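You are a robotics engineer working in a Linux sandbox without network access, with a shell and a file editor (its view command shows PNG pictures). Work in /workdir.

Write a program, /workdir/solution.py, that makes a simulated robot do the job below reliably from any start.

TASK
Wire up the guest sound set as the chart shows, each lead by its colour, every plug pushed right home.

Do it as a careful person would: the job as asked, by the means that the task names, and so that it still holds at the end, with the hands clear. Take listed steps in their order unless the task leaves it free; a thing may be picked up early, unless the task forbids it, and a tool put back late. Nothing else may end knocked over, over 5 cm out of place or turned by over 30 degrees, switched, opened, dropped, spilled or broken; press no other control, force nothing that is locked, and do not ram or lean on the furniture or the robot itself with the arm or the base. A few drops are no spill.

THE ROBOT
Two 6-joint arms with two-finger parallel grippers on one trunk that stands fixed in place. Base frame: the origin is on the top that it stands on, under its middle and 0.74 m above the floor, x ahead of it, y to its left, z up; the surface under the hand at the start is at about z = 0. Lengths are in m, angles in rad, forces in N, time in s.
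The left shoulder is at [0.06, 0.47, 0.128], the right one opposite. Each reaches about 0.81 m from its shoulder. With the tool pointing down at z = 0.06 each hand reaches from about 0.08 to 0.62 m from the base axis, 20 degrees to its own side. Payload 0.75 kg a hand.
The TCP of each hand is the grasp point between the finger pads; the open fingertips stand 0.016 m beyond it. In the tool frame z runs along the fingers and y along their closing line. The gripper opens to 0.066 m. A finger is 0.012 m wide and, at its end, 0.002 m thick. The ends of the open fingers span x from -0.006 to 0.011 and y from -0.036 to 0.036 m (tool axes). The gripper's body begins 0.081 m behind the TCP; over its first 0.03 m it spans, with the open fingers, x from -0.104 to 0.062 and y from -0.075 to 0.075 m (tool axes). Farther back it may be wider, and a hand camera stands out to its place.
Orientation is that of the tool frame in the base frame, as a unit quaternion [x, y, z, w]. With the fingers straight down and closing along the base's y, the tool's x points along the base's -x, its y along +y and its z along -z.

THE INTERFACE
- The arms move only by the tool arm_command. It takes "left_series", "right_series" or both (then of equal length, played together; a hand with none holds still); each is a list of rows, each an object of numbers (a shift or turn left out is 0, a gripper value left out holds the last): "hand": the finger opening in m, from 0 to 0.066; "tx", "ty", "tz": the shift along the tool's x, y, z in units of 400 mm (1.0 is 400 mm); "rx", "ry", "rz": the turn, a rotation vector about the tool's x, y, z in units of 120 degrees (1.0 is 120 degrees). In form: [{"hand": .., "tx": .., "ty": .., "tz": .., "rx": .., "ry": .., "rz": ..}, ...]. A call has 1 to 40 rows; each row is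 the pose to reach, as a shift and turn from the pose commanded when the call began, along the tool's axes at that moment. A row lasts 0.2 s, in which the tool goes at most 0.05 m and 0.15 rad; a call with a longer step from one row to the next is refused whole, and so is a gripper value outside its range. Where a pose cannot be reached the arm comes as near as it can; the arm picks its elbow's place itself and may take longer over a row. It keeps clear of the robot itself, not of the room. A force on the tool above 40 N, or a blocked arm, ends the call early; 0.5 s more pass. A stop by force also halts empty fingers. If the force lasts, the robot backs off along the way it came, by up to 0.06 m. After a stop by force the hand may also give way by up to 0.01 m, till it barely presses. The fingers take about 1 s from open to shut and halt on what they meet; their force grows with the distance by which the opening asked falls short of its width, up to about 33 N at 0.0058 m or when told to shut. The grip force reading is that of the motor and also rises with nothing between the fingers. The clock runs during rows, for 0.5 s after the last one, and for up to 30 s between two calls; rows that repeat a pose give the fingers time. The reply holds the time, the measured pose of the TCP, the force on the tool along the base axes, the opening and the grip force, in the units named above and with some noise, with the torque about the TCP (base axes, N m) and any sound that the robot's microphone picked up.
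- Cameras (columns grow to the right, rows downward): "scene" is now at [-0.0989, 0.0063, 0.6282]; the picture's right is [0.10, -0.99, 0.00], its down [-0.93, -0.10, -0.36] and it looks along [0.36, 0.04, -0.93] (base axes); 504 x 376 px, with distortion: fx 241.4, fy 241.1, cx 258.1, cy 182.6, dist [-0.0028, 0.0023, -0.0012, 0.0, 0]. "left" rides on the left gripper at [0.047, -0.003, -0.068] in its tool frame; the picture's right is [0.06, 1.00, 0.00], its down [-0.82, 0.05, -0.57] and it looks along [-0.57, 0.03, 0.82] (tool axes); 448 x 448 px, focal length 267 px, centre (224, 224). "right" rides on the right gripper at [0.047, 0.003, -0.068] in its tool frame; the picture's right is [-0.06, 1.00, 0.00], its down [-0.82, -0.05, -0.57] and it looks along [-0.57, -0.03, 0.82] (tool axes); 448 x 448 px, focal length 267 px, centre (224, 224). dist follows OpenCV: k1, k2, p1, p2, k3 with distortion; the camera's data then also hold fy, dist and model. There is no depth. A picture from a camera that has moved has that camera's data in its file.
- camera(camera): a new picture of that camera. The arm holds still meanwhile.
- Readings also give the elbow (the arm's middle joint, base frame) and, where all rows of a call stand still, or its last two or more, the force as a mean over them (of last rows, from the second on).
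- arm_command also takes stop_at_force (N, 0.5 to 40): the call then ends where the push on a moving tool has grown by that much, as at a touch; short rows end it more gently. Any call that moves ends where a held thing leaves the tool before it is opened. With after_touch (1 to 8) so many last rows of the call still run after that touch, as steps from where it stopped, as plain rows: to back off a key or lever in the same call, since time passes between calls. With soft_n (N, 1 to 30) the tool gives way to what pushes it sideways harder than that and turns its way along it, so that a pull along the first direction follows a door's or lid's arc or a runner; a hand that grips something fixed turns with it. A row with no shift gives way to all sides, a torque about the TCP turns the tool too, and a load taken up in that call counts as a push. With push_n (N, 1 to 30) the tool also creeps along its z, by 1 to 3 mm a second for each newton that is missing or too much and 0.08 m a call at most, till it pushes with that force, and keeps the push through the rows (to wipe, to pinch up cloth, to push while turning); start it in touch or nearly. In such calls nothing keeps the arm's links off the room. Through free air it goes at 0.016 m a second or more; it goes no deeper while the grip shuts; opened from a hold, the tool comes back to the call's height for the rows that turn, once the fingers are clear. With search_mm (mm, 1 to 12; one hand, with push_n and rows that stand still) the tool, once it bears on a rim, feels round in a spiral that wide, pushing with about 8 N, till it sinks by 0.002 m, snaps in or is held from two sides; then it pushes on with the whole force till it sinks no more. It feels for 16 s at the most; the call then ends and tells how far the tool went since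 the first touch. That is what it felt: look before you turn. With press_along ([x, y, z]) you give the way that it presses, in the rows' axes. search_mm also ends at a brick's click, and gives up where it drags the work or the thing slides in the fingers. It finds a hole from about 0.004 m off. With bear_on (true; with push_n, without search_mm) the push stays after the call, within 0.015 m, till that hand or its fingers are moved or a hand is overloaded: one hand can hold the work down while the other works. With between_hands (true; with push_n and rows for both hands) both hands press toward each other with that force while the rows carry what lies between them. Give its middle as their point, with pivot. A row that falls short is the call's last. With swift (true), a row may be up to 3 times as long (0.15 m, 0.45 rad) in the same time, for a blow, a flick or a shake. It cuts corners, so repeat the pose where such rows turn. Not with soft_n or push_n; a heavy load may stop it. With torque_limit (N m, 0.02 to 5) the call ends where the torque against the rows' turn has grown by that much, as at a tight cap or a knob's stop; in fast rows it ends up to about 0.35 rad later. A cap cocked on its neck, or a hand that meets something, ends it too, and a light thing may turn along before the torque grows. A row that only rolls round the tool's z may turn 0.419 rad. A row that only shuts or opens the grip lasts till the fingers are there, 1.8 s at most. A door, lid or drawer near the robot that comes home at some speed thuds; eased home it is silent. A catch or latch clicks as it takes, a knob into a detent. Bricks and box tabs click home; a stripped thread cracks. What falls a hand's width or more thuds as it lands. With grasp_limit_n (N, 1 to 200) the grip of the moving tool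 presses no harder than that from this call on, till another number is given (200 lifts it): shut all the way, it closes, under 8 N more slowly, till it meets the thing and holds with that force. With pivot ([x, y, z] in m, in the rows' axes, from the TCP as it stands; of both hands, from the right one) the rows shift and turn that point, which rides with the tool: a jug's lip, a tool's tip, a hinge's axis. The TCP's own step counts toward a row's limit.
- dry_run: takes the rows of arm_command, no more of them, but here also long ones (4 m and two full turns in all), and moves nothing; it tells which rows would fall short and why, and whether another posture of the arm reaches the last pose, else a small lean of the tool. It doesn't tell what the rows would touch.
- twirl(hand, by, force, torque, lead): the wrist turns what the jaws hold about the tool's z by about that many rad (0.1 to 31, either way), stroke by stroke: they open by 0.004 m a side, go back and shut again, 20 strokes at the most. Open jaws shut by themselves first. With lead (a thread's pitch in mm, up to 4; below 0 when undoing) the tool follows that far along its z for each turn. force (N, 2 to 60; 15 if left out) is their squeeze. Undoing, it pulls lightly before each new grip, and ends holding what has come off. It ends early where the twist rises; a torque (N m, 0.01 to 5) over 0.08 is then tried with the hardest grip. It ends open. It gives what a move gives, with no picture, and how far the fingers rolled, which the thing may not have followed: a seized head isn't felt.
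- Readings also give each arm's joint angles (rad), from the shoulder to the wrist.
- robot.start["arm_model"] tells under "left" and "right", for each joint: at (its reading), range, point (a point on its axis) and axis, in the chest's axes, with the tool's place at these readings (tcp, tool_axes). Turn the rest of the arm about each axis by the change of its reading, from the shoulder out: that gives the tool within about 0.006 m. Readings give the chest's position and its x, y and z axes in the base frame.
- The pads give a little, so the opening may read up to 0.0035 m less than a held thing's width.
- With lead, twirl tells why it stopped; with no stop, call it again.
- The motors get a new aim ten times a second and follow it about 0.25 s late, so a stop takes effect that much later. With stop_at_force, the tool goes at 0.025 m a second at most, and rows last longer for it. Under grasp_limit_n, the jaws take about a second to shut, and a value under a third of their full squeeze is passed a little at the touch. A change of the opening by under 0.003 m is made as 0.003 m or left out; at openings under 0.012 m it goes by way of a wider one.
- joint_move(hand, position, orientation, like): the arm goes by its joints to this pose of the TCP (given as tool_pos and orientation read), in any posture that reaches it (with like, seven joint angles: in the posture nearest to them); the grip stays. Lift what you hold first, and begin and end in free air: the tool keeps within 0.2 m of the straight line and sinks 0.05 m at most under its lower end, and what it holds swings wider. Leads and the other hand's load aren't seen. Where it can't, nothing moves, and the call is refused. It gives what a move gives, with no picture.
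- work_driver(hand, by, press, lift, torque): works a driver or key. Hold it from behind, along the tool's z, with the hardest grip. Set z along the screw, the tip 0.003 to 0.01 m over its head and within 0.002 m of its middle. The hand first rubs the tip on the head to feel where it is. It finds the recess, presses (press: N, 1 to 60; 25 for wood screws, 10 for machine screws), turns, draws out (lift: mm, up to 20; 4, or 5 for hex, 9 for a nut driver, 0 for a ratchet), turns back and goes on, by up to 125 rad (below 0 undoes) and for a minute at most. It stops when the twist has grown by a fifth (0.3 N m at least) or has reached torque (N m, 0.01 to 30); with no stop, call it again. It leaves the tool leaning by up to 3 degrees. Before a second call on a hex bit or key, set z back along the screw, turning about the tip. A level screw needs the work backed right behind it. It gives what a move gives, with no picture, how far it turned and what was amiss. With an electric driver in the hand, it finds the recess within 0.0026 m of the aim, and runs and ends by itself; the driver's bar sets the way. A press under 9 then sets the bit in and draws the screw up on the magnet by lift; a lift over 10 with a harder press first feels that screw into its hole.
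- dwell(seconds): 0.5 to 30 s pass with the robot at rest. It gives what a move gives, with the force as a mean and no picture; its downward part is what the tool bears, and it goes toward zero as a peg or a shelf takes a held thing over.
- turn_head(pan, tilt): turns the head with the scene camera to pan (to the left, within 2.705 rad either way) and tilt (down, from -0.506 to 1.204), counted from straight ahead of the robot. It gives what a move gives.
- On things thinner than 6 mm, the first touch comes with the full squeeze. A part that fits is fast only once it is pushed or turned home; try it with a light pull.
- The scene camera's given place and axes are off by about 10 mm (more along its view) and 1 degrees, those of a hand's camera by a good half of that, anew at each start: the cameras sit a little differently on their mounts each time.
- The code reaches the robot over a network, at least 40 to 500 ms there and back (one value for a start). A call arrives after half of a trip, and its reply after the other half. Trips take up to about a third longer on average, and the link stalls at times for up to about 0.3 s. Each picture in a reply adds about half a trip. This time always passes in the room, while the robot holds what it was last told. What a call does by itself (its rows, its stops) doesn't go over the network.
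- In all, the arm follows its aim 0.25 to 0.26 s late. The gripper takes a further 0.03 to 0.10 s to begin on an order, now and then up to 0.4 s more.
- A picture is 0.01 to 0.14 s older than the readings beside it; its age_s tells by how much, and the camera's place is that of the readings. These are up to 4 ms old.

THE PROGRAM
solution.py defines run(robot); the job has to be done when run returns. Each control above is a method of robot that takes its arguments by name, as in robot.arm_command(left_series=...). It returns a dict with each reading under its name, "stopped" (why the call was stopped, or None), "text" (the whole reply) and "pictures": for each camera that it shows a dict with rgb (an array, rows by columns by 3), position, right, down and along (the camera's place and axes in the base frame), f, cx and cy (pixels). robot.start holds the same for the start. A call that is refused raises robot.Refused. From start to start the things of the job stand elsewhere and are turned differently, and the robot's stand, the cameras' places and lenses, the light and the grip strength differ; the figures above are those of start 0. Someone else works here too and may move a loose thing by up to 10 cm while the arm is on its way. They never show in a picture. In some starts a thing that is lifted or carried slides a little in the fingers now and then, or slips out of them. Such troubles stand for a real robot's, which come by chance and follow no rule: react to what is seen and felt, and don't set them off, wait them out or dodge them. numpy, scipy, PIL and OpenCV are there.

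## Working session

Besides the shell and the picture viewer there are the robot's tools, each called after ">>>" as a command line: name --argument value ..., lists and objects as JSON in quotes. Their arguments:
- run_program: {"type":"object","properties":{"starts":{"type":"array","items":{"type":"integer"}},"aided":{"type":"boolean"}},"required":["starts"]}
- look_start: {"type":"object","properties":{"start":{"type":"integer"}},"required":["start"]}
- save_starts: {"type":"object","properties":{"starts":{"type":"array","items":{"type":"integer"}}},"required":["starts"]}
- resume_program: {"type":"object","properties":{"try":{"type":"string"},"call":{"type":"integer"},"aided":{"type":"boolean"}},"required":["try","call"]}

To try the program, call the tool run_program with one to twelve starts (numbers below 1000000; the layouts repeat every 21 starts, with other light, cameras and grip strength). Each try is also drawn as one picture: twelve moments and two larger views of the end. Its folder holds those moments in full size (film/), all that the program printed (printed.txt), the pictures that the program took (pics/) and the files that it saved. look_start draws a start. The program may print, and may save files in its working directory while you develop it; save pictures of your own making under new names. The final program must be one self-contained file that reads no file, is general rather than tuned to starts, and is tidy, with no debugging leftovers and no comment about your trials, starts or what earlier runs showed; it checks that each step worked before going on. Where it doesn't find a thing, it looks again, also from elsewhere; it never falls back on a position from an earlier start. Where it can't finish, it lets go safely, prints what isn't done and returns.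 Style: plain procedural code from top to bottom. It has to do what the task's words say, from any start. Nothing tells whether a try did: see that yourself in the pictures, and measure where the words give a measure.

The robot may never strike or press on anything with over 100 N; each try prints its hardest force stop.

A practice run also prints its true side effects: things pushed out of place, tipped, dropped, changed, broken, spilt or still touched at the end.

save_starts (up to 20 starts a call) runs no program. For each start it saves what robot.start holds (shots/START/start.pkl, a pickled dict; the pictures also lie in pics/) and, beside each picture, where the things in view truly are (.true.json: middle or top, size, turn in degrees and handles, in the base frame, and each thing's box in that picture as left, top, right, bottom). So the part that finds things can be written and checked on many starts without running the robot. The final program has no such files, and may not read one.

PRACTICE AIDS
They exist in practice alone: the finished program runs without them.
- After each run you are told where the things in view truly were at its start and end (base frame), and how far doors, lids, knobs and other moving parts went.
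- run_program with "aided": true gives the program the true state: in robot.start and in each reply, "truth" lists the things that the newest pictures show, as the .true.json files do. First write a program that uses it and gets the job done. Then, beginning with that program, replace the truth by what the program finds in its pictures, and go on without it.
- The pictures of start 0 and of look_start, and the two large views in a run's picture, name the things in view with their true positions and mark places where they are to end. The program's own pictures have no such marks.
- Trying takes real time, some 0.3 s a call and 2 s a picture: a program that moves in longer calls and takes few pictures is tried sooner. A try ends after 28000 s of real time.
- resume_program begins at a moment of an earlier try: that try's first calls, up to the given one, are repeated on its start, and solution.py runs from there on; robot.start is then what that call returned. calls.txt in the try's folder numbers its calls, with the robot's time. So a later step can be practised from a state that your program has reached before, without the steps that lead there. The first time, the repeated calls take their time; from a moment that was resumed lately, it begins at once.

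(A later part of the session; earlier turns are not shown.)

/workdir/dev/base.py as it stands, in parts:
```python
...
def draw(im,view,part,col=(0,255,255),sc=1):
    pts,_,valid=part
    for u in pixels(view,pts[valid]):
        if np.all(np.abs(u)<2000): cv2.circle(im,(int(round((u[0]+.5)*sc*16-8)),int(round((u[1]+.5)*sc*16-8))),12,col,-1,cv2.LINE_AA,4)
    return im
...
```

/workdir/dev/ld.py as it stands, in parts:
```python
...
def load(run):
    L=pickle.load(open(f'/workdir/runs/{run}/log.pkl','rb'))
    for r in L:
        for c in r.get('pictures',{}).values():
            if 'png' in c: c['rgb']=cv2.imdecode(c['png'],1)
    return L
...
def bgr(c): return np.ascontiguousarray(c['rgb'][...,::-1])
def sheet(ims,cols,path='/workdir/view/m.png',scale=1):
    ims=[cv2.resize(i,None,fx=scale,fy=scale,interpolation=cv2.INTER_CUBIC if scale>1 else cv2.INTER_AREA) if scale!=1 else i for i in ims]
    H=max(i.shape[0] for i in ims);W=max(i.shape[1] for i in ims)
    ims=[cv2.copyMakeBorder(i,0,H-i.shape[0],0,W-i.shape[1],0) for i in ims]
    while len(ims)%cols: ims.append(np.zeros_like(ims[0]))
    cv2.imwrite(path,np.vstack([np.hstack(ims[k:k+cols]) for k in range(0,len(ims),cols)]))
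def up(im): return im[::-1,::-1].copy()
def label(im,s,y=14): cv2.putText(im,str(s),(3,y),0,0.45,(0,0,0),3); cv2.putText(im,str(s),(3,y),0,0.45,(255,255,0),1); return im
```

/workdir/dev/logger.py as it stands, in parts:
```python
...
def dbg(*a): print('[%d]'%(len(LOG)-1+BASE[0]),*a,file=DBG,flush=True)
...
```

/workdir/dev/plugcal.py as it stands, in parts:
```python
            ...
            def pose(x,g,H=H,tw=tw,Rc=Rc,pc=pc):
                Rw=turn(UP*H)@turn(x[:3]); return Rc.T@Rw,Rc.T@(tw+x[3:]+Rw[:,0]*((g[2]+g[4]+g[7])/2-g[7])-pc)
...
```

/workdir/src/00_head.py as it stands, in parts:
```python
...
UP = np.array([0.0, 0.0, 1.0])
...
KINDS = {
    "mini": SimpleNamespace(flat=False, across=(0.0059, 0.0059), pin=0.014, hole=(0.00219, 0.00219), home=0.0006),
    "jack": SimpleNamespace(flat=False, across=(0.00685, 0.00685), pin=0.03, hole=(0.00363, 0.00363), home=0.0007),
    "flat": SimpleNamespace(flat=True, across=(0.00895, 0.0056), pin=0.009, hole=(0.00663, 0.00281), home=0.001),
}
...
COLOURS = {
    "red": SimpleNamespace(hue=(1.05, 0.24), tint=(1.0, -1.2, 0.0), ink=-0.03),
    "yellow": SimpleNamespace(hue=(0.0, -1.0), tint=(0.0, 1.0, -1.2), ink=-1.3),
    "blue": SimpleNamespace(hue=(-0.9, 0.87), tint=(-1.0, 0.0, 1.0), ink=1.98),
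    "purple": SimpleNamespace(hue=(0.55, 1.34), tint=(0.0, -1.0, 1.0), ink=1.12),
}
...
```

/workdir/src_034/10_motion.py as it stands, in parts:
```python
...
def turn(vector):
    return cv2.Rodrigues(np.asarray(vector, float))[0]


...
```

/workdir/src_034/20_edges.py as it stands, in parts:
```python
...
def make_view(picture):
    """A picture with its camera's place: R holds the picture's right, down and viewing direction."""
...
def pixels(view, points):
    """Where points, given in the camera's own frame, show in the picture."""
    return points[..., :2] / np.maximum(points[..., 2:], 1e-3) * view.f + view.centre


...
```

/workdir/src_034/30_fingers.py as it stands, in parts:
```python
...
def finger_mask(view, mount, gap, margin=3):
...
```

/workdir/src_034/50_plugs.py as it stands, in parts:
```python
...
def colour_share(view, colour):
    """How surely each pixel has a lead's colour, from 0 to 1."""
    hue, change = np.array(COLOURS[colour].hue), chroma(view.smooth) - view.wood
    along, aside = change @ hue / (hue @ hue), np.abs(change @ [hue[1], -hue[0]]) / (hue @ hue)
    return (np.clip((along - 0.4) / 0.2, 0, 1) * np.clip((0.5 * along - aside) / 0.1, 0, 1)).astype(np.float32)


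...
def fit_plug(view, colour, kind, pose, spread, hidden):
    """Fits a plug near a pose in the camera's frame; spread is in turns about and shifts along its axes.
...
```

View /workdir/view/m1.png

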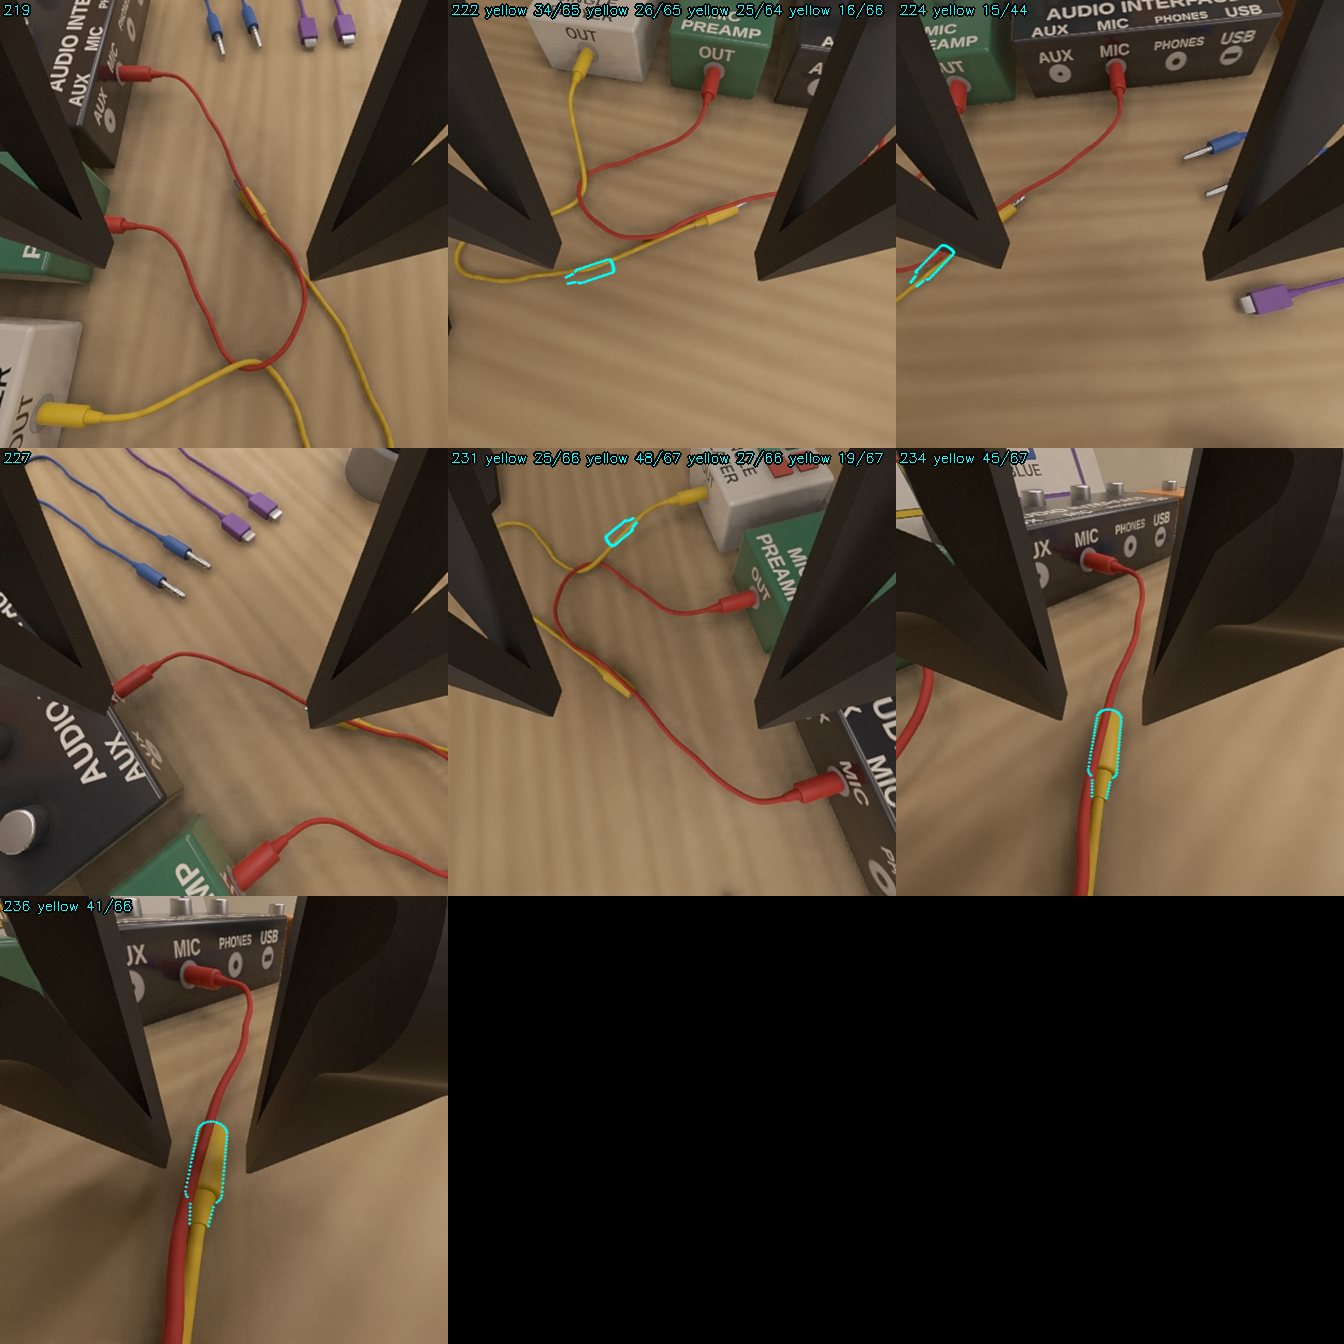

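View /workdir/view/m.png

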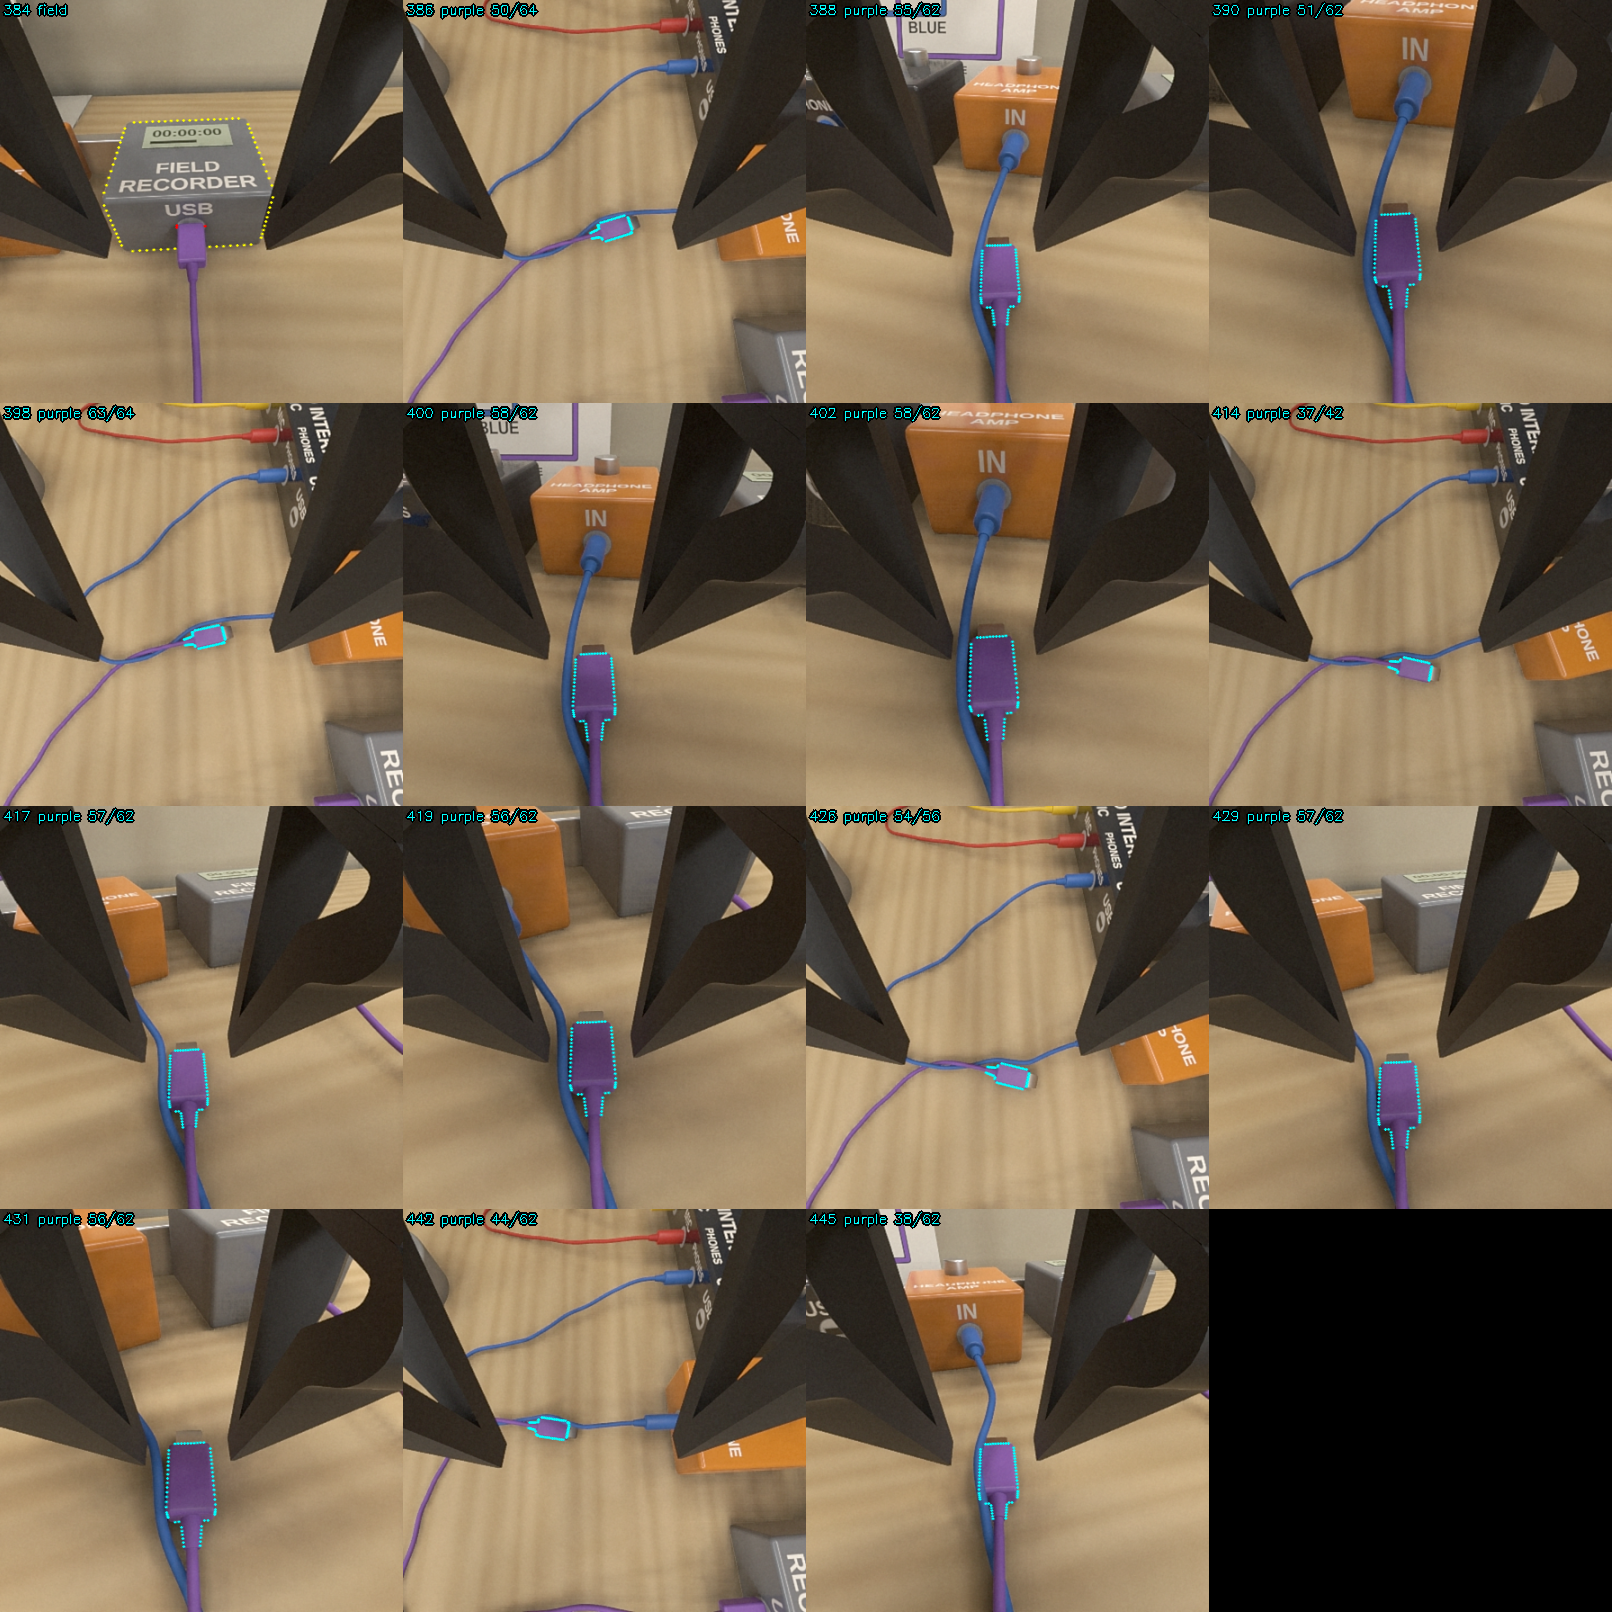

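```bash
cd /workdir && cp -r src src_036 && cat dev/logger.py dev/base.py dev/r.py; cat /tmp/r1.py; sed -n 1,60p dev/devsrc.py
```

```text
import pickle, time, traceback, functools, copy
BOT=[]; BASE=[0]
np.set_printoptions(precision=1, suppress=True, linewidth=200)
LOG=[]; DBG=open('dbg.txt','w')
def dbg(*a): print('[%d]'%(len(LOG)-1+BASE[0]),*a,file=DBG,flush=True)
class Spy:
    def __init__(s,robot):
        s._r=robot; s.Refused=robot.Refused; s.truth=robot.start.get('truth'); s.n=0
        s.start={k:v for k,v in robot.start.items() if k!='truth'}; LOG.append(dict(robot.start,call='start'))
    def __getattr__(s,name):
        if name.startswith('__'): raise AttributeError(name)
        def f(**kw):
            snap(); s.n+=1
            try: r=getattr(s._r,name)(**kw)
            except s.Refused as e: dbg('REFUSED',name,str(e)[:200]); raise
            LOG.append(dict(r,call=name,args=kw,n=s.n+BASE[0]))
            if 'truth' in r: s.truth=r['truth']
            if r.get('stopped'): dbg('STOP',r['stopped'][:110])
            if r.get('heard'): dbg('HEARD',r['heard'])
            for l in r.get('text','').split('\n'):
                if 'lean' in l or 'short' in l: dbg('TEXT',l[:160])
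            return r
        return f
def snap():
    if not BOT: return
    b=BOT[0]; o=b.overview
    if o is not None and not hasattr(o,'small'): o.small=dict(png=cv2.imencode('.png',o.rgb.astype('u1'))[1],hid=cv2.imencode('.png',o.hidden.astype('u1'))[1],**{k:getattr(o,k) for k in('f','centre','p','R','wood')})
    memo={id(b.robot):None}
    if o is not None: memo[id(o)]=o.small
    LOG[-1]['bot']=copy.deepcopy(b,memo)
def dump():
    snap()
    for r in LOG:
        for c in r.get('pictures',{}).values(): c['png']=cv2.imencode('.png',c['rgb'])[1]; del c['rgb']
    pickle.dump(LOG,open('log.pkl','wb'))
def keep(view,tag):
    r=[r for r in LOG if r.get('pictures')][-1]; r['tag']=(r.get('tag','')+' '+tag).strip(); r['view']={k:v for k,v in vars(view).items() if k in('report','plug_report','p','R','wood')}
def hook(name,after=None,before=None):
    if name not in globals(): return
    f=globals()[name]
    def g(*a,**k):
        if before: before(*a,**k)
        try: r=f(*a,**k)
        except Trouble as e:
            if not hasattr(e,'told'): dbg('TROUBLE in',name,e); e.told=1
            raise
        if after: after(r,*a,**k)
        return r
    globals()[name]=g
def _box(r,bot,arm,view,box,*a,**k):
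    keep(view,box.name[:6]+('' if r else ' FAIL')); view.box_ok=r
    if arm.held is None or not r: dbg('see_box',box.name,r,view.report[:3],'%.1f'%view.report[3],bot.state[box.slots]*[1000,1000,57.3])
hook('see_box',_box)
hook('fit_plug',lambda r,view,colour,*a,**k:keep(view,'%s %d/%d'%(colour,*view.plug_report[:2])))
hook('seat',before=lambda bot,arm,box:dbg('SEAT',box.name))
hook('press',lambda r,bot,arm,along,force,*a,**k:dbg(' press',force,arm.p*1000,arm.force))
hook('travel',lambda r,*a,**k: r is None and dbg('NO ROUTE')); hook('survey')
def _tr(bot,name):
    return [(np.array(t['centre'])*1000,t.get('yaw'),t.get('tilt')) for t in (bot.robot.truth or []) if t['name']==name]
def _held(arm):
    c=arm.held[1].T@(PAD-arm.held[0]); return 'st %.1f dep %.1f tilt %.1f yaw %.1f roll %.1f gap %.1f'%(c[0]*1e3,-c[2]*1e3,np.degrees(np.arcsin(arm.held[1][2,0])),np.degrees(arm.held[1][1,0]),np.degrees(arm.held[1][1,2]),arm.gap*1e3)
def _pose(p): return 'None' if p is None else '%s h%.0f p%.0f'%(p[0]*1000,np.degrees(heading_of(p[1][:,0])),np.degrees(p[1][2,0]))
hook('find_plugs',lambda r,*a,**k:dbg(' find',[('%.2f'%s,_pose(p)) for s,p in r]))
hook('seek',lambda r,bot,arm,job,*a:dbg('SEEK',job.colour,job.box.name,_pose(r)))
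hook('fit_lying',lambda r,view,*a:dbg('  lying',_pose(r),view.plug_report[:2]))
hook('plan_grasp',lambda r,bot,arm,kind,pose,cords,*a:dbg('  grasp %s st %.0f gap %.0f tilt %.0f lean %.0f floor %.1f turn %.0f cords %d'%('firm' if r.firm else 'MOVE',r.station*1e3,r.gap*1e3,np.degrees(r.tilt),np.degrees(r.lean),r.floor*1e3,r.turn,len(cords))))
hook('settle',lambda r,bot,arm,pose,*a:dbg('  settled',(tool_pose(bot,arm)[0]-pose[0])*1000,arm.force))
hook('close_on',lambda r,bot,arm,*a:dbg('  closed',_held(arm)))
hook('grab',lambda r,bot,arm,*a:dbg('  HELD',_held(arm) if arm.held else 'PINCH let go',r))
hook('put_down',lambda r,*a:dbg('PUT DOWN',r*1e3))
def _watch(r,bot,arm,job):
    v=[x for x in LOG if x.get('view')][-1]['view']
    dbg('  watch tip',tip_of(bot,arm,job)*1000,np.degrees(turn_of(socket_pose(bot,job.box,job.y)[1].T@held_pose(bot,arm)[1])),_held(arm),v['plug_report'][:2],v['report'][:3],'F',arm.force)
hook('watch',_watch)
hook('press',lambda r,bot,arm,*a,**k: arm.held is not None and dbg('     tip',tip_of(bot,arm,arm.job)*1000,np.degrees(turn_of(socket_pose(bot,arm.job.box,arm.job.y)[1].T@held_pose(bot,arm)[1]))))
def _insp(r,bot,arm,job):
    s=socket_pose(bot,job.box,job.y)[0]*1000; T=[t for t in _tr(bot,job.colour+' plug') if np.linalg.norm(t[0]-s)<50]
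    dbg('INSPECT',job.colour,job.box.name,job.inside,'out %.1f'%(job.out*1e3),[x for x in LOG if x.get('view')][-1]['view']['plug_report'][:2],T,_tr(bot,job.box.name))
hook('inspect',_insp)
hook('shove',before=lambda *a:dbg('SHOVE')); hook('recover',before=lambda bot,arm:dbg('RECOVER',bot.trouble)); hook('connect',before=lambda bot,job:dbg('CONNECT',job.colour,job.box.name))
hook('read_chart',lambda r,*a:dbg('CHART',[(j.colour,j.box.name[:5],j.label,j.arm.name[0]) for j in r])); hook('chart_lines',lambda r,*a:dbg(' lines',r and [(int(np.degrees(heading_of(a))),round(float(np.hypot(*a)),2)) for a in r]))
def _state(bot,arm,job):
    p,R=held_pose(bot,arm); s,S=socket_pose(bot,job.box,job.y); pad=S.T@(p-.018*R[:,0]-s)
    return 'tip %s pad %s rot %s F %s'%(tip_of(bot,arm,job)*1e3,pad[1:]*1e3,np.degrees(turn_of(S.T@R)),arm.force)
import sys
def _drv(r,bot,arm,*a,**k):
    f=sys._getframe(2)
    if f.f_code.co_name=='relax': dbg('    back',arm.force,(arm.aim-arm.q)*1e3)
    if f.f_code.co_name=='thrust': dbg('    push %.0f'%f.f_locals['force'],_state(bot,arm,arm.job) if arm.job else (tool_pose(bot,arm)[0]*1e3,arm.force))
hook('drive',_drv)
hook('relax',lambda r,bot,arm,way:dbg('  relaxed',arm.force,(arm.aim-arm.q)*1e3,tool_pose(bot,arm)[0]*1e3))
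hook('steer'); hook('push_in',lambda r,*a:dbg('  THRUST',r))
hook('new_bot',lambda r,*a:BOT.append(r))
def snapshot(robot,run,call):
    import os
    f='/workdir/runs/%s/bot%d.pkl'%(run,call)
    if os.path.exists(f): bot=pickle.load(open(f,'rb'))
    else:
        bot=[r for r in pickle.load(open('/workdir/runs/%s/log.pkl'%run,'rb')) if r.get('n')==call][0]['bot']; o=bot.overview
        if o is not None:
            rgb=cv2.imdecode(o['png'],1).astype('f4'); bot.overview=SimpleNamespace(rgb=rgb,smooth=cv2.GaussianBlur(rgb,(0,0),.7),hidden=cv2.imdecode(o['hid'],0).astype('f4'),**{k:o[k] for k in('f','centre','p','R','wood')})
    for j in bot.jobs: j.kind=[k for k in KINDS.values() if k.pin==j.kind.pin][0]; j.__dict__.setdefault('failed',[]); j.__dict__.setdefault('shoves',0)
    bot.robot=robot; note(bot,robot.start); BOT.append(bot); BASE[0]=call; return bot

import sys,glob; sys.path.insert(0,'/workdir/dev')
from ld import *
from devsrc import devsrc; exec(devsrc())
from scipy.optimize import least_squares
np.set_printoptions(precision=2,suppress=True,linewidth=200)
def draw(im,view,part,col=(0,255,255),sc=1):
    pts,_,valid=part
    for u in pixels(view,pts[valid]):
        if np.all(np.abs(u)<2000): cv2.circle(im,(int(round((u[0]+.5)*sc*16-8)),int(round((u[1]+.5)*sc*16-8))),12,col,-1,cv2.LINE_AA,4)
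    return im
def fakebot(L):
    bot=SimpleNamespace(robot=SimpleNamespace(start=L[0]),arms={}); bot.arms={n:new_arm(bot,n) for n in('left','right')}; note(bot,L[0]); return bot
def run(robot):
    robot=Spy(robot)
    try:
        bot=snapshot(robot,RUN,CALL); STEP(bot)
    except Exception: dbg('CRASH',traceback.format_exc()); raise
    finally: dump()
RUN,CALL='034_start2437',210
def go(bot,job):
    for _ in range(3):
        if not attempt(bot, connect, job): recover(bot, job.arm)
        elif job.home: break
def STEP(bot):
    for j in bot.jobs[:3]: j.inside=j.home=True
    for j in [bot.jobs[3]]+bot.jobs[:3]: go(bot,j)
    park(bot,bot.arms['left']); bot.robot.camera(camera='scene')
import glob
def devsrc():
    s=''.join(open(f).read() for f in sorted(glob.glob('/workdir/src/[0-9]*.py')))
    for a,b in (("    by_sockets = ","    view.report = (body, rings, holes, float(np.linalg.norm(whiten @ (x - mean))), outline(x))\n"),
                ("    return moved(x), hits / max","    view.plug_report = (hits, count, x, np.sqrt(np.diag(_)), outline(x))\n")):
        assert s.count(a)==1; s=s.replace(a,b+a)
    return s
if __name__=='__main__': print(devsrc())
```

```bash
cd /workdir && cat src/40_world.py; sed -n 1,182p src/20_edges.py | grep -n "def \|hidden"
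```

```text
# ---------------------------------------------------------------- where the hands and the boxes are
# One filter holds each joint's offset from its reading and each box's x, y and heading.

def new_bot(robot):
    bot = SimpleNamespace(robot=robot, jobs=[], overview=None, trouble=None, scene_shift=np.zeros(3),
                          state=np.zeros(12 + 3 * len(BOXES)), cov=np.eye(12 + 3 * len(BOXES)))
    bot.arms = {name: new_arm(bot, name) for name in ("left", "right")}
    bot.boxes = {name: SimpleNamespace(name=name, seated_at=None, slots=12 + 3 * i + np.arange(3), **sizes)
                 for i, (name, sizes) in enumerate(BOXES.items())}
    note(bot, robot.start)
    for arm in bot.arms.values():
        arm.aim = arm.q
        place = forward(arm, np.array([arm.at[0], 0.2, 1.6, 0.0, 1.3, 1.1]))[2][:3]
        loose = np.diag(np.radians([2.0, 2.0, 2.0, 4.0, 2.5, 3.5]) ** -2)
        bot.cov[np.ix_(arm.slots, arm.slots)] = np.linalg.inv(loose + place.T @ place / 0.009 ** 2)
    return bot


def loosen(bot, slots, spread):
    bot.cov[slots, slots] += np.square(spread)


def set_box(bot, box, place, spread):
    bot.state[box.slots] = place
    bot.cov[box.slots, :] = bot.cov[:, box.slots] = 0.0
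    loosen(bot, box.slots, spread)


def box_pose(place):
    return np.array([place[0], place[1], 0.0]), turn(UP * place[2])


def socket_pose(bot, box, y):
    p, R = box_pose(bot.state[box.slots])
    return p + R @ [0.0, y, SOCKET_HEIGHT], R


def camera_pose(arm, q):
    p, R = forward(arm, q)[:2]
    return p + R @ arm.mount[0], R @ arm.mount[1]


def hand_view(bot, arm, picture):
    view = make_view(picture)
    view.q, view.wood, view.hidden = arm.q, arm.wood, finger_mask(view, arm.mount, arm.gap)
    view.p, view.R = camera_pose(arm, true_joints(bot, arm))
    swing = 0.0 if arm.seen_at is None else np.abs(arm.q - arm.seen_at).max()
    loosen(bot, arm.slots, 0.0007 + 0.004 * min(1.0, swing / 0.4))
    arm.seen_at = arm.q
    return view


def look(bot, arm):
    return hand_view(bot, arm, bot.robot.camera(camera=arm.name)["pictures"][arm.name])


def box_outline(box, R, t, plugged=()):
    """Silhouette, socket rings and socket holes of a box whose frame is R, t in the camera's frame."""
    rings, holes = [], []
    for _, y, kind in box.sockets:
        centre, (wide, high) = t + R @ [0.0, y, SOCKET_HEIGHT], KINDS[kind].hole
        rings.append(circle(centre, R[:, 1], R[:, 2], box.ring, 28))
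        if KINDS[kind].flat:
            for a, b, count in ((wide * R[:, 1], high * R[:, 2], 6), (0.7 * high * R[:, 2], wide * R[:, 1], 2)):
                holes += [straight_edge(centre + s * b - 0.85 * a, centre + s * b + 0.85 * a, s * b, count) for s in (1, -1)]
        else:
            holes.append(circle(centre, R[:, 1], R[:, 2], wide, 12))
    body = rounded_box(R, t, [0.0, -box.width / 2, 0.0], [BOX_DEPTH, box.width / 2, box.height], BOX_ROUNDING,
                       (12, int(box.width / 0.006), 10))
    parts = [body, joined(rings), joined(holes)]
    for job in plugged:
        centre = t + R @ [0.0, job.y, SOCKET_HEIGHT]
        parts = [clear_of(part, centre, centre - 0.04 * R[:, 0], job.kind.across[0] + 0.001) for part in parts]
    return parts


def see_box(bot, arm, view, box, draws=3000):
    """Fits a box to a hand's picture and, if it fits, takes that into the filter."""
    slots = np.r_[arm.slots, box.slots]
    mean, cov = bot.state[slots], bot.cov[np.ix_(slots, slots)]
    whiten = np.linalg.inv(np.linalg.cholesky(cov))

    def outline(x):
        (eye, axes), (p, R) = camera_pose(arm, view.q + x[:6]), box_pose(x[6:])
        return box_outline(box, axes.T @ R, axes.T @ (p - eye), [job for job in bot.jobs if job.inside and job.box is box])

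    light = view.smooth.mean(2)
    groups = [(view.smooth, False, 9, 1.0), (light, True, 5, 0.5), (-light, True, 8, 0.7)]
    found = [fit_outline(view, outline, groups, start, lambda x: whiten @ (x - mean), (5, 4, 3, 2, 2), view.hidden)
             for start in search_outline(view, edge_grain(np.sqrt(view.smooth), view.hidden), outline, mean, cov, draws)]
    x, after, (body, rings, holes) = max(found, key=lambda fit: sum(2 * hits - count for hits, count in fit[2]))
    by_sockets = body[0] >= 0.6 * body[1] - 6 and rings[0] + holes[0] >= max(7, 0.55 * (rings[1] + holes[1]))
    if not by_sockets and body[0] < max(45, 0.82 * body[1]):
        return False
    gain = bot.cov[:, slots] @ whiten.T @ whiten
    bot.state = bot.state + gain @ (x - mean)
    bot.cov = bot.cov + gain @ (after - cov) @ gain.T
    view.p, view.R = camera_pose(arm, view.q + x[:6])
    return True


3:def make_view(picture):
12:def pixels(view, points):
17:def sample(image, uv):
22:def in_picture(view, uv, border=2):
27:def find_edges(image, uv, normals, reach, signed):
42:def fit_outline(view, outline, groups, start, prior, reaches, hidden=None):
56:            if hidden is not None:
57:                valid &= sample(hidden, uv[None])[0] < 0.01
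64:        def residuals(y):
80:def edge_grain(image, hidden):
84:    return grain * ((1 - hidden) / ((gx * gx + gy * gy).sum(2) + 0.06))[..., None]
87:def search_outline(view, grain, outline, mean, cov, count, keep=4):
115:def straight_edge(a, b, outward, count):
122:def joined(parts):
126:def circle(centre, u, v, radius, count):
135:def grazing(a, b, radius):
141:def rounded_box(R, t, low, high, radius, counts):
156:def flanks(R, t, back, front, count):
167:def rim(R, t, x, way, radius, rounding, count):
177:def clear_of(part, a, b, radius):
```

```bash
cd /workdir && cat dev/ld.py && sed -n 1,112p src/20_edges.py && nproc
```

```text
import pickle,cv2,numpy as np,glob
def load(run):
    L=pickle.load(open(f'/workdir/runs/{run}/log.pkl','rb'))
    for r in L:
        for c in r.get('pictures',{}).values():
            if 'png' in c: c['rgb']=cv2.imdecode(c['png'],1)
    return L
def pics(L):
    out=[]; last={}
    for r in L:
        last={**last,**r}
        for n,c in r.get('pictures',{}).items():
            out.append(dict(c,cam=n,tag=r.get('tag',''),truth=r.get('truth'),read=last,n=r.get('n',0)))
    return out
def bgr(c): return np.ascontiguousarray(c['rgb'][...,::-1])
def sheet(ims,cols,path='/workdir/view/m.png',scale=1):
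    ims=[cv2.resize(i,None,fx=scale,fy=scale,interpolation=cv2.INTER_CUBIC if scale>1 else cv2.INTER_AREA) if scale!=1 else i for i in ims]
    H=max(i.shape[0] for i in ims);W=max(i.shape[1] for i in ims)
    ims=[cv2.copyMakeBorder(i,0,H-i.shape[0],0,W-i.shape[1],0) for i in ims]
    while len(ims)%cols: ims.append(np.zeros_like(ims[0]))
    cv2.imwrite(path,np.vstack([np.hstack(ims[k:k+cols]) for k in range(0,len(ims),cols)]))
def up(im): return im[::-1,::-1].copy()
def label(im,s,y=14): cv2.putText(im,str(s),(3,y),0,0.45,(0,0,0),3); cv2.putText(im,str(s),(3,y),0,0.45,(255,255,0),1); return im
# ---------------------------------------------------------------- pictures

def make_view(picture):
    """A picture with its camera's place: R holds the picture's right, down and viewing direction."""
    rgb = picture["rgb"].astype(np.float32)
    axes = np.column_stack([picture["right"], picture["down"], picture["along"]])
    return SimpleNamespace(rgb=rgb, smooth=cv2.GaussianBlur(rgb, (0, 0), 0.7), f=picture["f"],
                           centre=np.array([picture["cx"], picture["cy"]]) - 0.5,
                           p=np.array(picture["position"], float), R=Rotation.from_matrix(axes).as_matrix())


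def pixels(view, points):
    """Where points, given in the camera's own frame, show in the picture."""
    return points[..., :2] / np.maximum(points[..., 2:], 1e-3) * view.f + view.centre


def sample(image, uv):
    uv = uv.astype(np.float32)
    return cv2.remap(image, uv[..., 0], uv[..., 1], cv2.INTER_LINEAR, borderMode=cv2.BORDER_REPLICATE)


def in_picture(view, uv, border=2):
    rows, columns = view.rgb.shape[:2]
    return np.all((uv > border) & (uv < np.array([columns, rows]) - 1 - border), axis=-1)


def find_edges(image, uv, normals, reach, signed):
    """Offset (px) and strength of the best edge on each normal; signed edges fall along it."""
    steps = np.arange(-reach - 1.5, reach + 1.51, 0.5)
    along = normals[:, ::-1] * [1, -1]
    line = uv[:, None] + steps[:, None] * normals[:, None]
    profile = sum(sample(image, line + k * along[:, None]) for k in (-1.0, 0.0, 1.0)) / 3
    fall = (profile[:, :-2] - profile[:, 2:]).reshape(len(uv), len(steps) - 2, -1)
    slope = np.maximum(fall.sum(2), 0) if signed else np.linalg.norm(fall, axis=2)
    peak = (slope[:, 1:-1] >= slope[:, :-2]) & (slope[:, 1:-1] > slope[:, 2:])
    score = peak * slope[:, 1:-1] * np.exp(-0.5 * (steps[2:-2] / (0.8 * reach + 0.5)) ** 2)
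    k, n = score.argmax(1), np.arange(len(uv))
    a, b, c = slope[n, k], slope[n, k + 1], slope[n, k + 2]
    return steps[k + 2] + 0.25 * (a - c) / np.minimum(a - 2 * b + c, -1e-6), np.where(score[n, k] > 0, b, 0.0)


def fit_outline(view, outline, groups, start, prior, reaches, hidden=None):
    """Moves a model's parameters till its outline lies on the picture's edges.

    outline(x) gives, for each group, points and outward normals in the camera's frame and which of them
    count; a group is (image, signed, least edge strength, pixel noise). prior(x) gives further residuals.
    Returns the parameters, their covariance and each group's (points on an edge, points in view).
    """
    x = np.array(start, float)
    for reach in reaches:
        marks, support = [], []
        for (points, normals, valid), (image, signed, least, noise) in zip(outline(x), groups):
            uv = pixels(view, points)
            normal = unit(pixels(view, points + 1e-4 * normals) - uv + 1e-12)
            valid = valid & in_picture(view, uv) & (points[:, 2] > 0.02)
            if hidden is not None:
                valid &= sample(hidden, uv[None])[0] < 0.01
            offset, strength = find_edges(image, uv, normal, reach, signed)
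            weight = valid * np.clip(strength / least - 0.5, 0, 1)
            marks.append((uv + offset[:, None] * normal, normal, weight, np.full(len(uv), noise)))
            support.append((int(np.sum((weight > 0.3) & (np.abs(offset) < 0.5 + noise))), int(valid.sum())))
        goal, normal, weight, noise = (np.concatenate(part) for part in zip(*marks))

        def residuals(y):
            uv = pixels(view, np.concatenate([part[0] for part in outline(y)]))
            return np.r_[((uv - goal) * normal).sum(1) / noise, prior(y)]

        miss = residuals(x)
        jacobian = np.column_stack([(residuals(x + 1e-6 * e) - miss) / 1e-6 for e in np.eye(len(x))])
        step = np.zeros(len(x))
        for _ in range(5):
            rest = (miss + jacobian @ step)[:len(goal)] * noise
            w = np.r_[weight / (1 + (rest / (0.3 * reach + 0.2)) ** 2) ** 2, np.ones(len(miss) - len(goal))]
            information = jacobian.T @ (jacobian * w[:, None])
            step = -np.linalg.solve(information, jacobian.T @ (w * miss))
        x += step
    return x, np.linalg.inv(information), support


def edge_grain(image, hidden):
    """The edges' directions as doubled angles, so that clutter cancels out."""
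    gx, gy = np.atleast_3d(cv2.Sobel(image, -1, 1, 0) / 8, cv2.Sobel(image, -1, 0, 1) / 8)
    grain = np.dstack([(gx * gx - gy * gy).sum(2), 2 * (gx * gy).sum(2)])
    return grain * ((1 - hidden) / ((gx * gx + gy * gy).sum(2) + 0.06))[..., None]


def search_outline(view, grain, outline, mean, cov, count, keep=4):
    """The likeliest few parameter sets, by drawing ever closer round those that lie best on edges."""
    root, rng = np.linalg.cholesky(cov), np.random.default_rng(1)
    points, normals, valid = joined(outline(mean))
    valid = np.flatnonzero(valid & in_picture(view, pixels(view, points), -40))
    valid = valid[::1 + len(valid) // 130]
    if len(valid) < 10:
        return [mean]
    uv = pixels(view, points[valid])
    normal = unit(pixels(view, (points + 1e-4 * normals)[valid]) - uv + 1e-12)
    want = np.column_stack([normal[:, 0] ** 2 - normal[:, 1] ** 2, 2 * normal[:, 0] * normal[:, 1]])
    slope = np.array([(joined(outline(mean + 1e-3 * column))[0] - points)[valid] / 1e-3 for column in root.T])
    spread = np.sqrt(((pixels(view, points[valid] + 0.01 * slope) - uv) ** 2).sum((0, 2)).mean()) / 0.01
    draws = 1.3 * rng.standard_normal((count, len(mean)))
    for blur in (4.0, 3.0, 2.3, 1.8, 1.4, 1.0):
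        field = cv2.copyMakeBorder(cv2.GaussianBlur(grain, (0, 0), blur) * blur, 1, 1, 1, 1, cv2.BORDER_CONSTANT)
        moved = points[valid].astype(np.float32) + np.tensordot(draws.astype(np.float32), slope.astype(np.float32), 1)
        score = (sample(field, pixels(view, moved) + 1) * want).sum((1, 2)) - 0.25 * (draws ** 2).sum(1)
        best = draws[np.argsort(-score)[:200]]
        shake = rng.standard_normal((6000, len(mean))) * rng.uniform(0.3, 3, (6000, 1)) * min(0.3, blur / spread)
        draws = np.vstack([best, np.repeat(best, 30, axis=0) + shake])
    found = [best[0]]
    for draw in best:
        if len(found) < keep and all(np.abs(np.tensordot(draw - other, slope, 1)).max() > 0.004 for other in found):
            found.append(draw)
    return [mean + root @ draw for draw in found]
2
```

```bash
cd /workdir && cat > /tmp/ev.py <<'E'
exec(open('/workdir/dev/base.py').read())
import re,os
KOF={'yellow':'mini','red':'jack','blue':'jack','purple':'flat'}
def fl(view,colour,kind,pose,slip,hide):
    near = view.R.T @ (pose[0] - view.p), view.R.T @ pose[1]
    hidden=view.hidden
    if hide:
        others=np.max([colour_share(view,o) for o in COLOURS if o!=colour],axis=0)
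        hidden=np.maximum(hidden,cv2.dilate(np.float32(others>0.5),np.ones((hide,hide))))
    (t,R),share=fit_plug(view,colour,kind,near,np.array([0.06,0.06,0.04+15*slip,slip,slip,0.003]),hidden)
    return (view.p+view.R@t,view.R@R),share,view.plug_report[:2]
def P(s):
    m=re.search(r'\[\s*([-\d. ]+)\] h(-?\d+) p(-?\d+)',s); return np.array(m[1].split(),float)/1e3,turn(UP*np.radians(float(m[2])))@turn([0,-np.radians(float(m[3])),0])
out=[]
for d in sys.argv[1:]:
    run=os.path.basename(d); T=open(d+'/dbg.txt').read().split('\n')
    if not any('lying None' in l for l in T): continue
    L={r.get('n'):r for r in load(run)}; pose=None; cands=[]; k=0
    for l in T:
        m=re.match(r'\[(\d+)\]\s+(.*)',l)
        if not m: continue
        n,s=int(m[1]),m[2]
        if s.startswith('CONNECT'): colour=s.split()[1]
        if s.startswith('find'): cands=[P(x) for x in re.findall(r"'(\[[^']*)'",s)]; fn=n; k=0
        if s.startswith('SEEK'): pose=P(s); k=0
        if s.startswith('lying'):
            seek=n==fn
            if seek: g,slip=cands[k],0.003
            else: g,slip=pose,(0.004,0.002)[min(k,1)]
            k+=1
            h,c=map(int,re.findall(r'\((\d+), (\d+)\)',s)[0])
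            if h/max(c,30)<0.8:
                r=L[n]; (cam,pc),=r['pictures'].items(); v=make_view(pc); V=r['view']; v.p,v.R,v.wood=V['p'],V['R'],V['wood']; arm=r['bot'].arms[cam]; v.hidden=finger_mask(v,arm.mount,arm.gap)
                res=[fl(v,colour,KINDS[KOF[colour]],g,slip,hd) for hd in (0,7,5)]
                print(run,n,colour,'seek' if seek else 'grab',(h,c),['%.2f %s'%x[1:] for x in res],(res[2][0][0]*1e3).round(0),flush=True)
                if res[2][1]>0.6 and res[0][1]<0.66:
                    im=bgr(pc); draw(im,v,v.plug_report[4][0]); u=pixels(v,(res[2][0][0]-v.p)@v.R).astype(int); im=cv2.copyMakeBorder(im,90,90,90,90,0)[max(0,u[1]):max(0,u[1])+180,max(0,u[0]):max(0,u[0])+180]
                    out.append(label(up(im),'%s %d %.2f>%.2f'%(run[9:],n,res[0][1],res[2][1])))
            if not seek and 'None' not in s: pose=P(s)
sheet(out,8)
E
timeout 560 python3 /tmp/ev.py runs/036_* runs/034_* runs/033_* > /tmp/ev.txt 2>&1; wc -l /tmp/ev.txt; grep grab /tmp/ev.txt | cut -c1-140 | head -70
```

```text
154 /tmp/ev.txt
036_start5192 234 yellow grab (45, 67) ['0.69 (46, 67)', '1.00 (36, 36)', '0.98 (42, 43)'] [251. 161.   5.]
036_start5192 236 yellow grab (41, 66) ['0.62 (41, 66)', '1.00 (37, 37)', '0.90 (37, 41)'] [251. 160.   6.]
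036_start5192 259 yellow grab (44, 67) ['0.66 (44, 67)', '1.00 (39, 39)', '0.98 (42, 43)'] [251. 161.   5.]
036_start5192 261 yellow grab (42, 66) ['0.64 (42, 66)', '1.00 (37, 37)', '0.95 (39, 41)'] [250. 161.   5.]
036_start5192 284 yellow grab (44, 67) ['0.66 (44, 67)', '1.00 (38, 38)', '0.98 (42, 43)'] [250. 161.   5.]
036_start5192 286 yellow grab (42, 66) ['0.64 (42, 66)', '1.00 (37, 37)', '0.95 (39, 41)'] [250. 161.   5.]
036_start5192 484 yellow grab (44, 67) ['0.66 (44, 67)', '1.00 (36, 36)', '0.95 (42, 44)'] [251. 161.   5.]
036_start5192 486 yellow grab (42, 66) ['0.62 (41, 66)', '1.00 (37, 37)', '0.93 (38, 41)'] [251. 161.   5.]
036_start5192 509 yellow grab (44, 67) ['0.66 (44, 67)', '1.00 (39, 39)', '0.98 (42, 43)'] [251. 162.   5.]
036_start5192 511 yellow grab (42, 66) ['0.64 (42, 66)', '0.97 (36, 37)', '0.93 (39, 42)'] [251. 162.   5.]
036_start5192 534 yellow grab (43, 67) ['0.64 (43, 67)', '1.00 (36, 36)', '1.00 (42, 42)'] [251. 162.   5.]
036_start5192 574 yellow grab (44, 67) ['0.66 (44, 67)', '1.00 (39, 39)', '0.95 (42, 44)'] [251. 161.   5.]
036_start5192 576 yellow grab (43, 66) ['0.65 (43, 66)', '1.00 (35, 35)', '0.95 (39, 41)'] [250. 161.   5.]
036_start5235 552 purple grab (35, 47) ['0.80 (49, 61)', '1.00 (46, 46)', '1.00 (47, 47)'] [117.  28.   6.]
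036_start5537 427 purple grab (48, 61) ['0.84 (51, 61)', '0.84 (51, 61)', '0.84 (51, 61)'] [ 74. -31.   6.]
036_start5537 429 purple grab (46, 61) ['0.75 (46, 61)', '0.75 (46, 61)', '0.75 (46, 61)'] [ 74. -32.   7.]
036_start5537 441 purple grab (47, 61) ['0.77 (47, 61)', '0.77 (47, 61)', '0.77 (47, 61)'] [ 74. -32.   5.]
036_start5537 443 purple grab (46, 61) ['0.75 (46, 61)', '0.75 (46, 61)', '0.75 (46, 61)'] [ 74. -32.   7.]
036_start5602 445 purple grab (38, 62) ['0.61 (38, 62)', '1.00 (35, 35)', '1.00 (35, 35)'] [ 186. -181.    5.]
036_start5602 456 purple grab (39, 62) ['0.65 (40, 62)', '1.00 (34, 34)', '1.00 (35, 35)'] [ 185. -181.    5.]
036_start5602 467 purple grab (38, 62) ['0.61 (38, 62)', '1.00 (35, 35)', '1.00 (35, 35)'] [ 186. -181.    5.]
036_start5602 496 purple grab (30, 62) ['0.63 (39, 62)', '1.00 (35, 35)', '1.00 (35, 35)'] [ 186. -181.    5.]
036_start5602 507 purple grab (41, 62) ['0.66 (41, 62)', '1.00 (35, 35)', '1.00 (35, 35)'] [ 186. -181.    5.]
036_start5602 509 purple grab (41, 62) ['0.66 (41, 62)', '1.00 (34, 34)', '1.00 (37, 37)'] [ 185. -181.    6.]
036_start5602 548 purple grab (39, 62) ['0.65 (40, 62)', '0.73 (22, 22)', '1.00 (31, 31)'] [199.  -9.   6.]
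036_start5602 558 purple grab (34, 62) ['0.67 (29, 43)', '0.67 (20, 20)', '0.70 (21, 21)'] [201.  -9.   5.]
036_start5602 592 purple grab (33, 47) ['0.72 (31, 43)', '0.63 (19, 19)', '0.67 (20, 20)'] [202.  -8.   6.]
036_start5602 594 purple grab (40, 60) ['0.70 (42, 60)', '0.70 (21, 21)', '0.87 (26, 26)'] [200.  -7.   8.]
036_start5602 607 purple grab (31, 43) ['0.72 (31, 43)', '1.00 (39, 39)', '0.83 (25, 25)'] [183. -44.  13.]
036_start5602 609 purple grab (43, 59) ['0.73 (43, 59)', '0.40 (12, 13)', '0.97 (34, 35)'] [181. -44.  13.]
036_start5602 659 purple grab (22, 61) ['0.66 (39, 59)', '0.49 (18, 37)', '0.50 (20, 40)'] [128. -97.   5.]
036_start5602 670 purple grab (23, 61) ['0.38 (23, 61)', '0.58 (22, 38)', '0.68 (27, 40)'] [127. -97.   6.]
036_start5602 681 purple grab (39, 59) ['0.66 (39, 59)', '0.97 (33, 34)', '0.97 (34, 35)'] [127. -98.   7.]
036_start5602 683 purple grab (36, 55) ['0.65 (36, 55)', '0.93 (28, 28)', '0.97 (29, 29)'] [127. -98.   7.]
036_start5602 692 purple grab (38, 59) ['0.66 (39, 59)', '0.87 (34, 39)', '0.87 (34, 39)'] [127. -97.   7.]
036_start5602 726 purple grab (39, 59) ['0.53 (23, 43)', '0.87 (34, 39)', '0.92 (36, 39)'] [127. -98.   6.]
036_start5602 728 purple grab (39, 59) ['0.66 (39, 59)', '0.97 (31, 32)', '0.97 (33, 34)'] [127. -98.   7.]
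```

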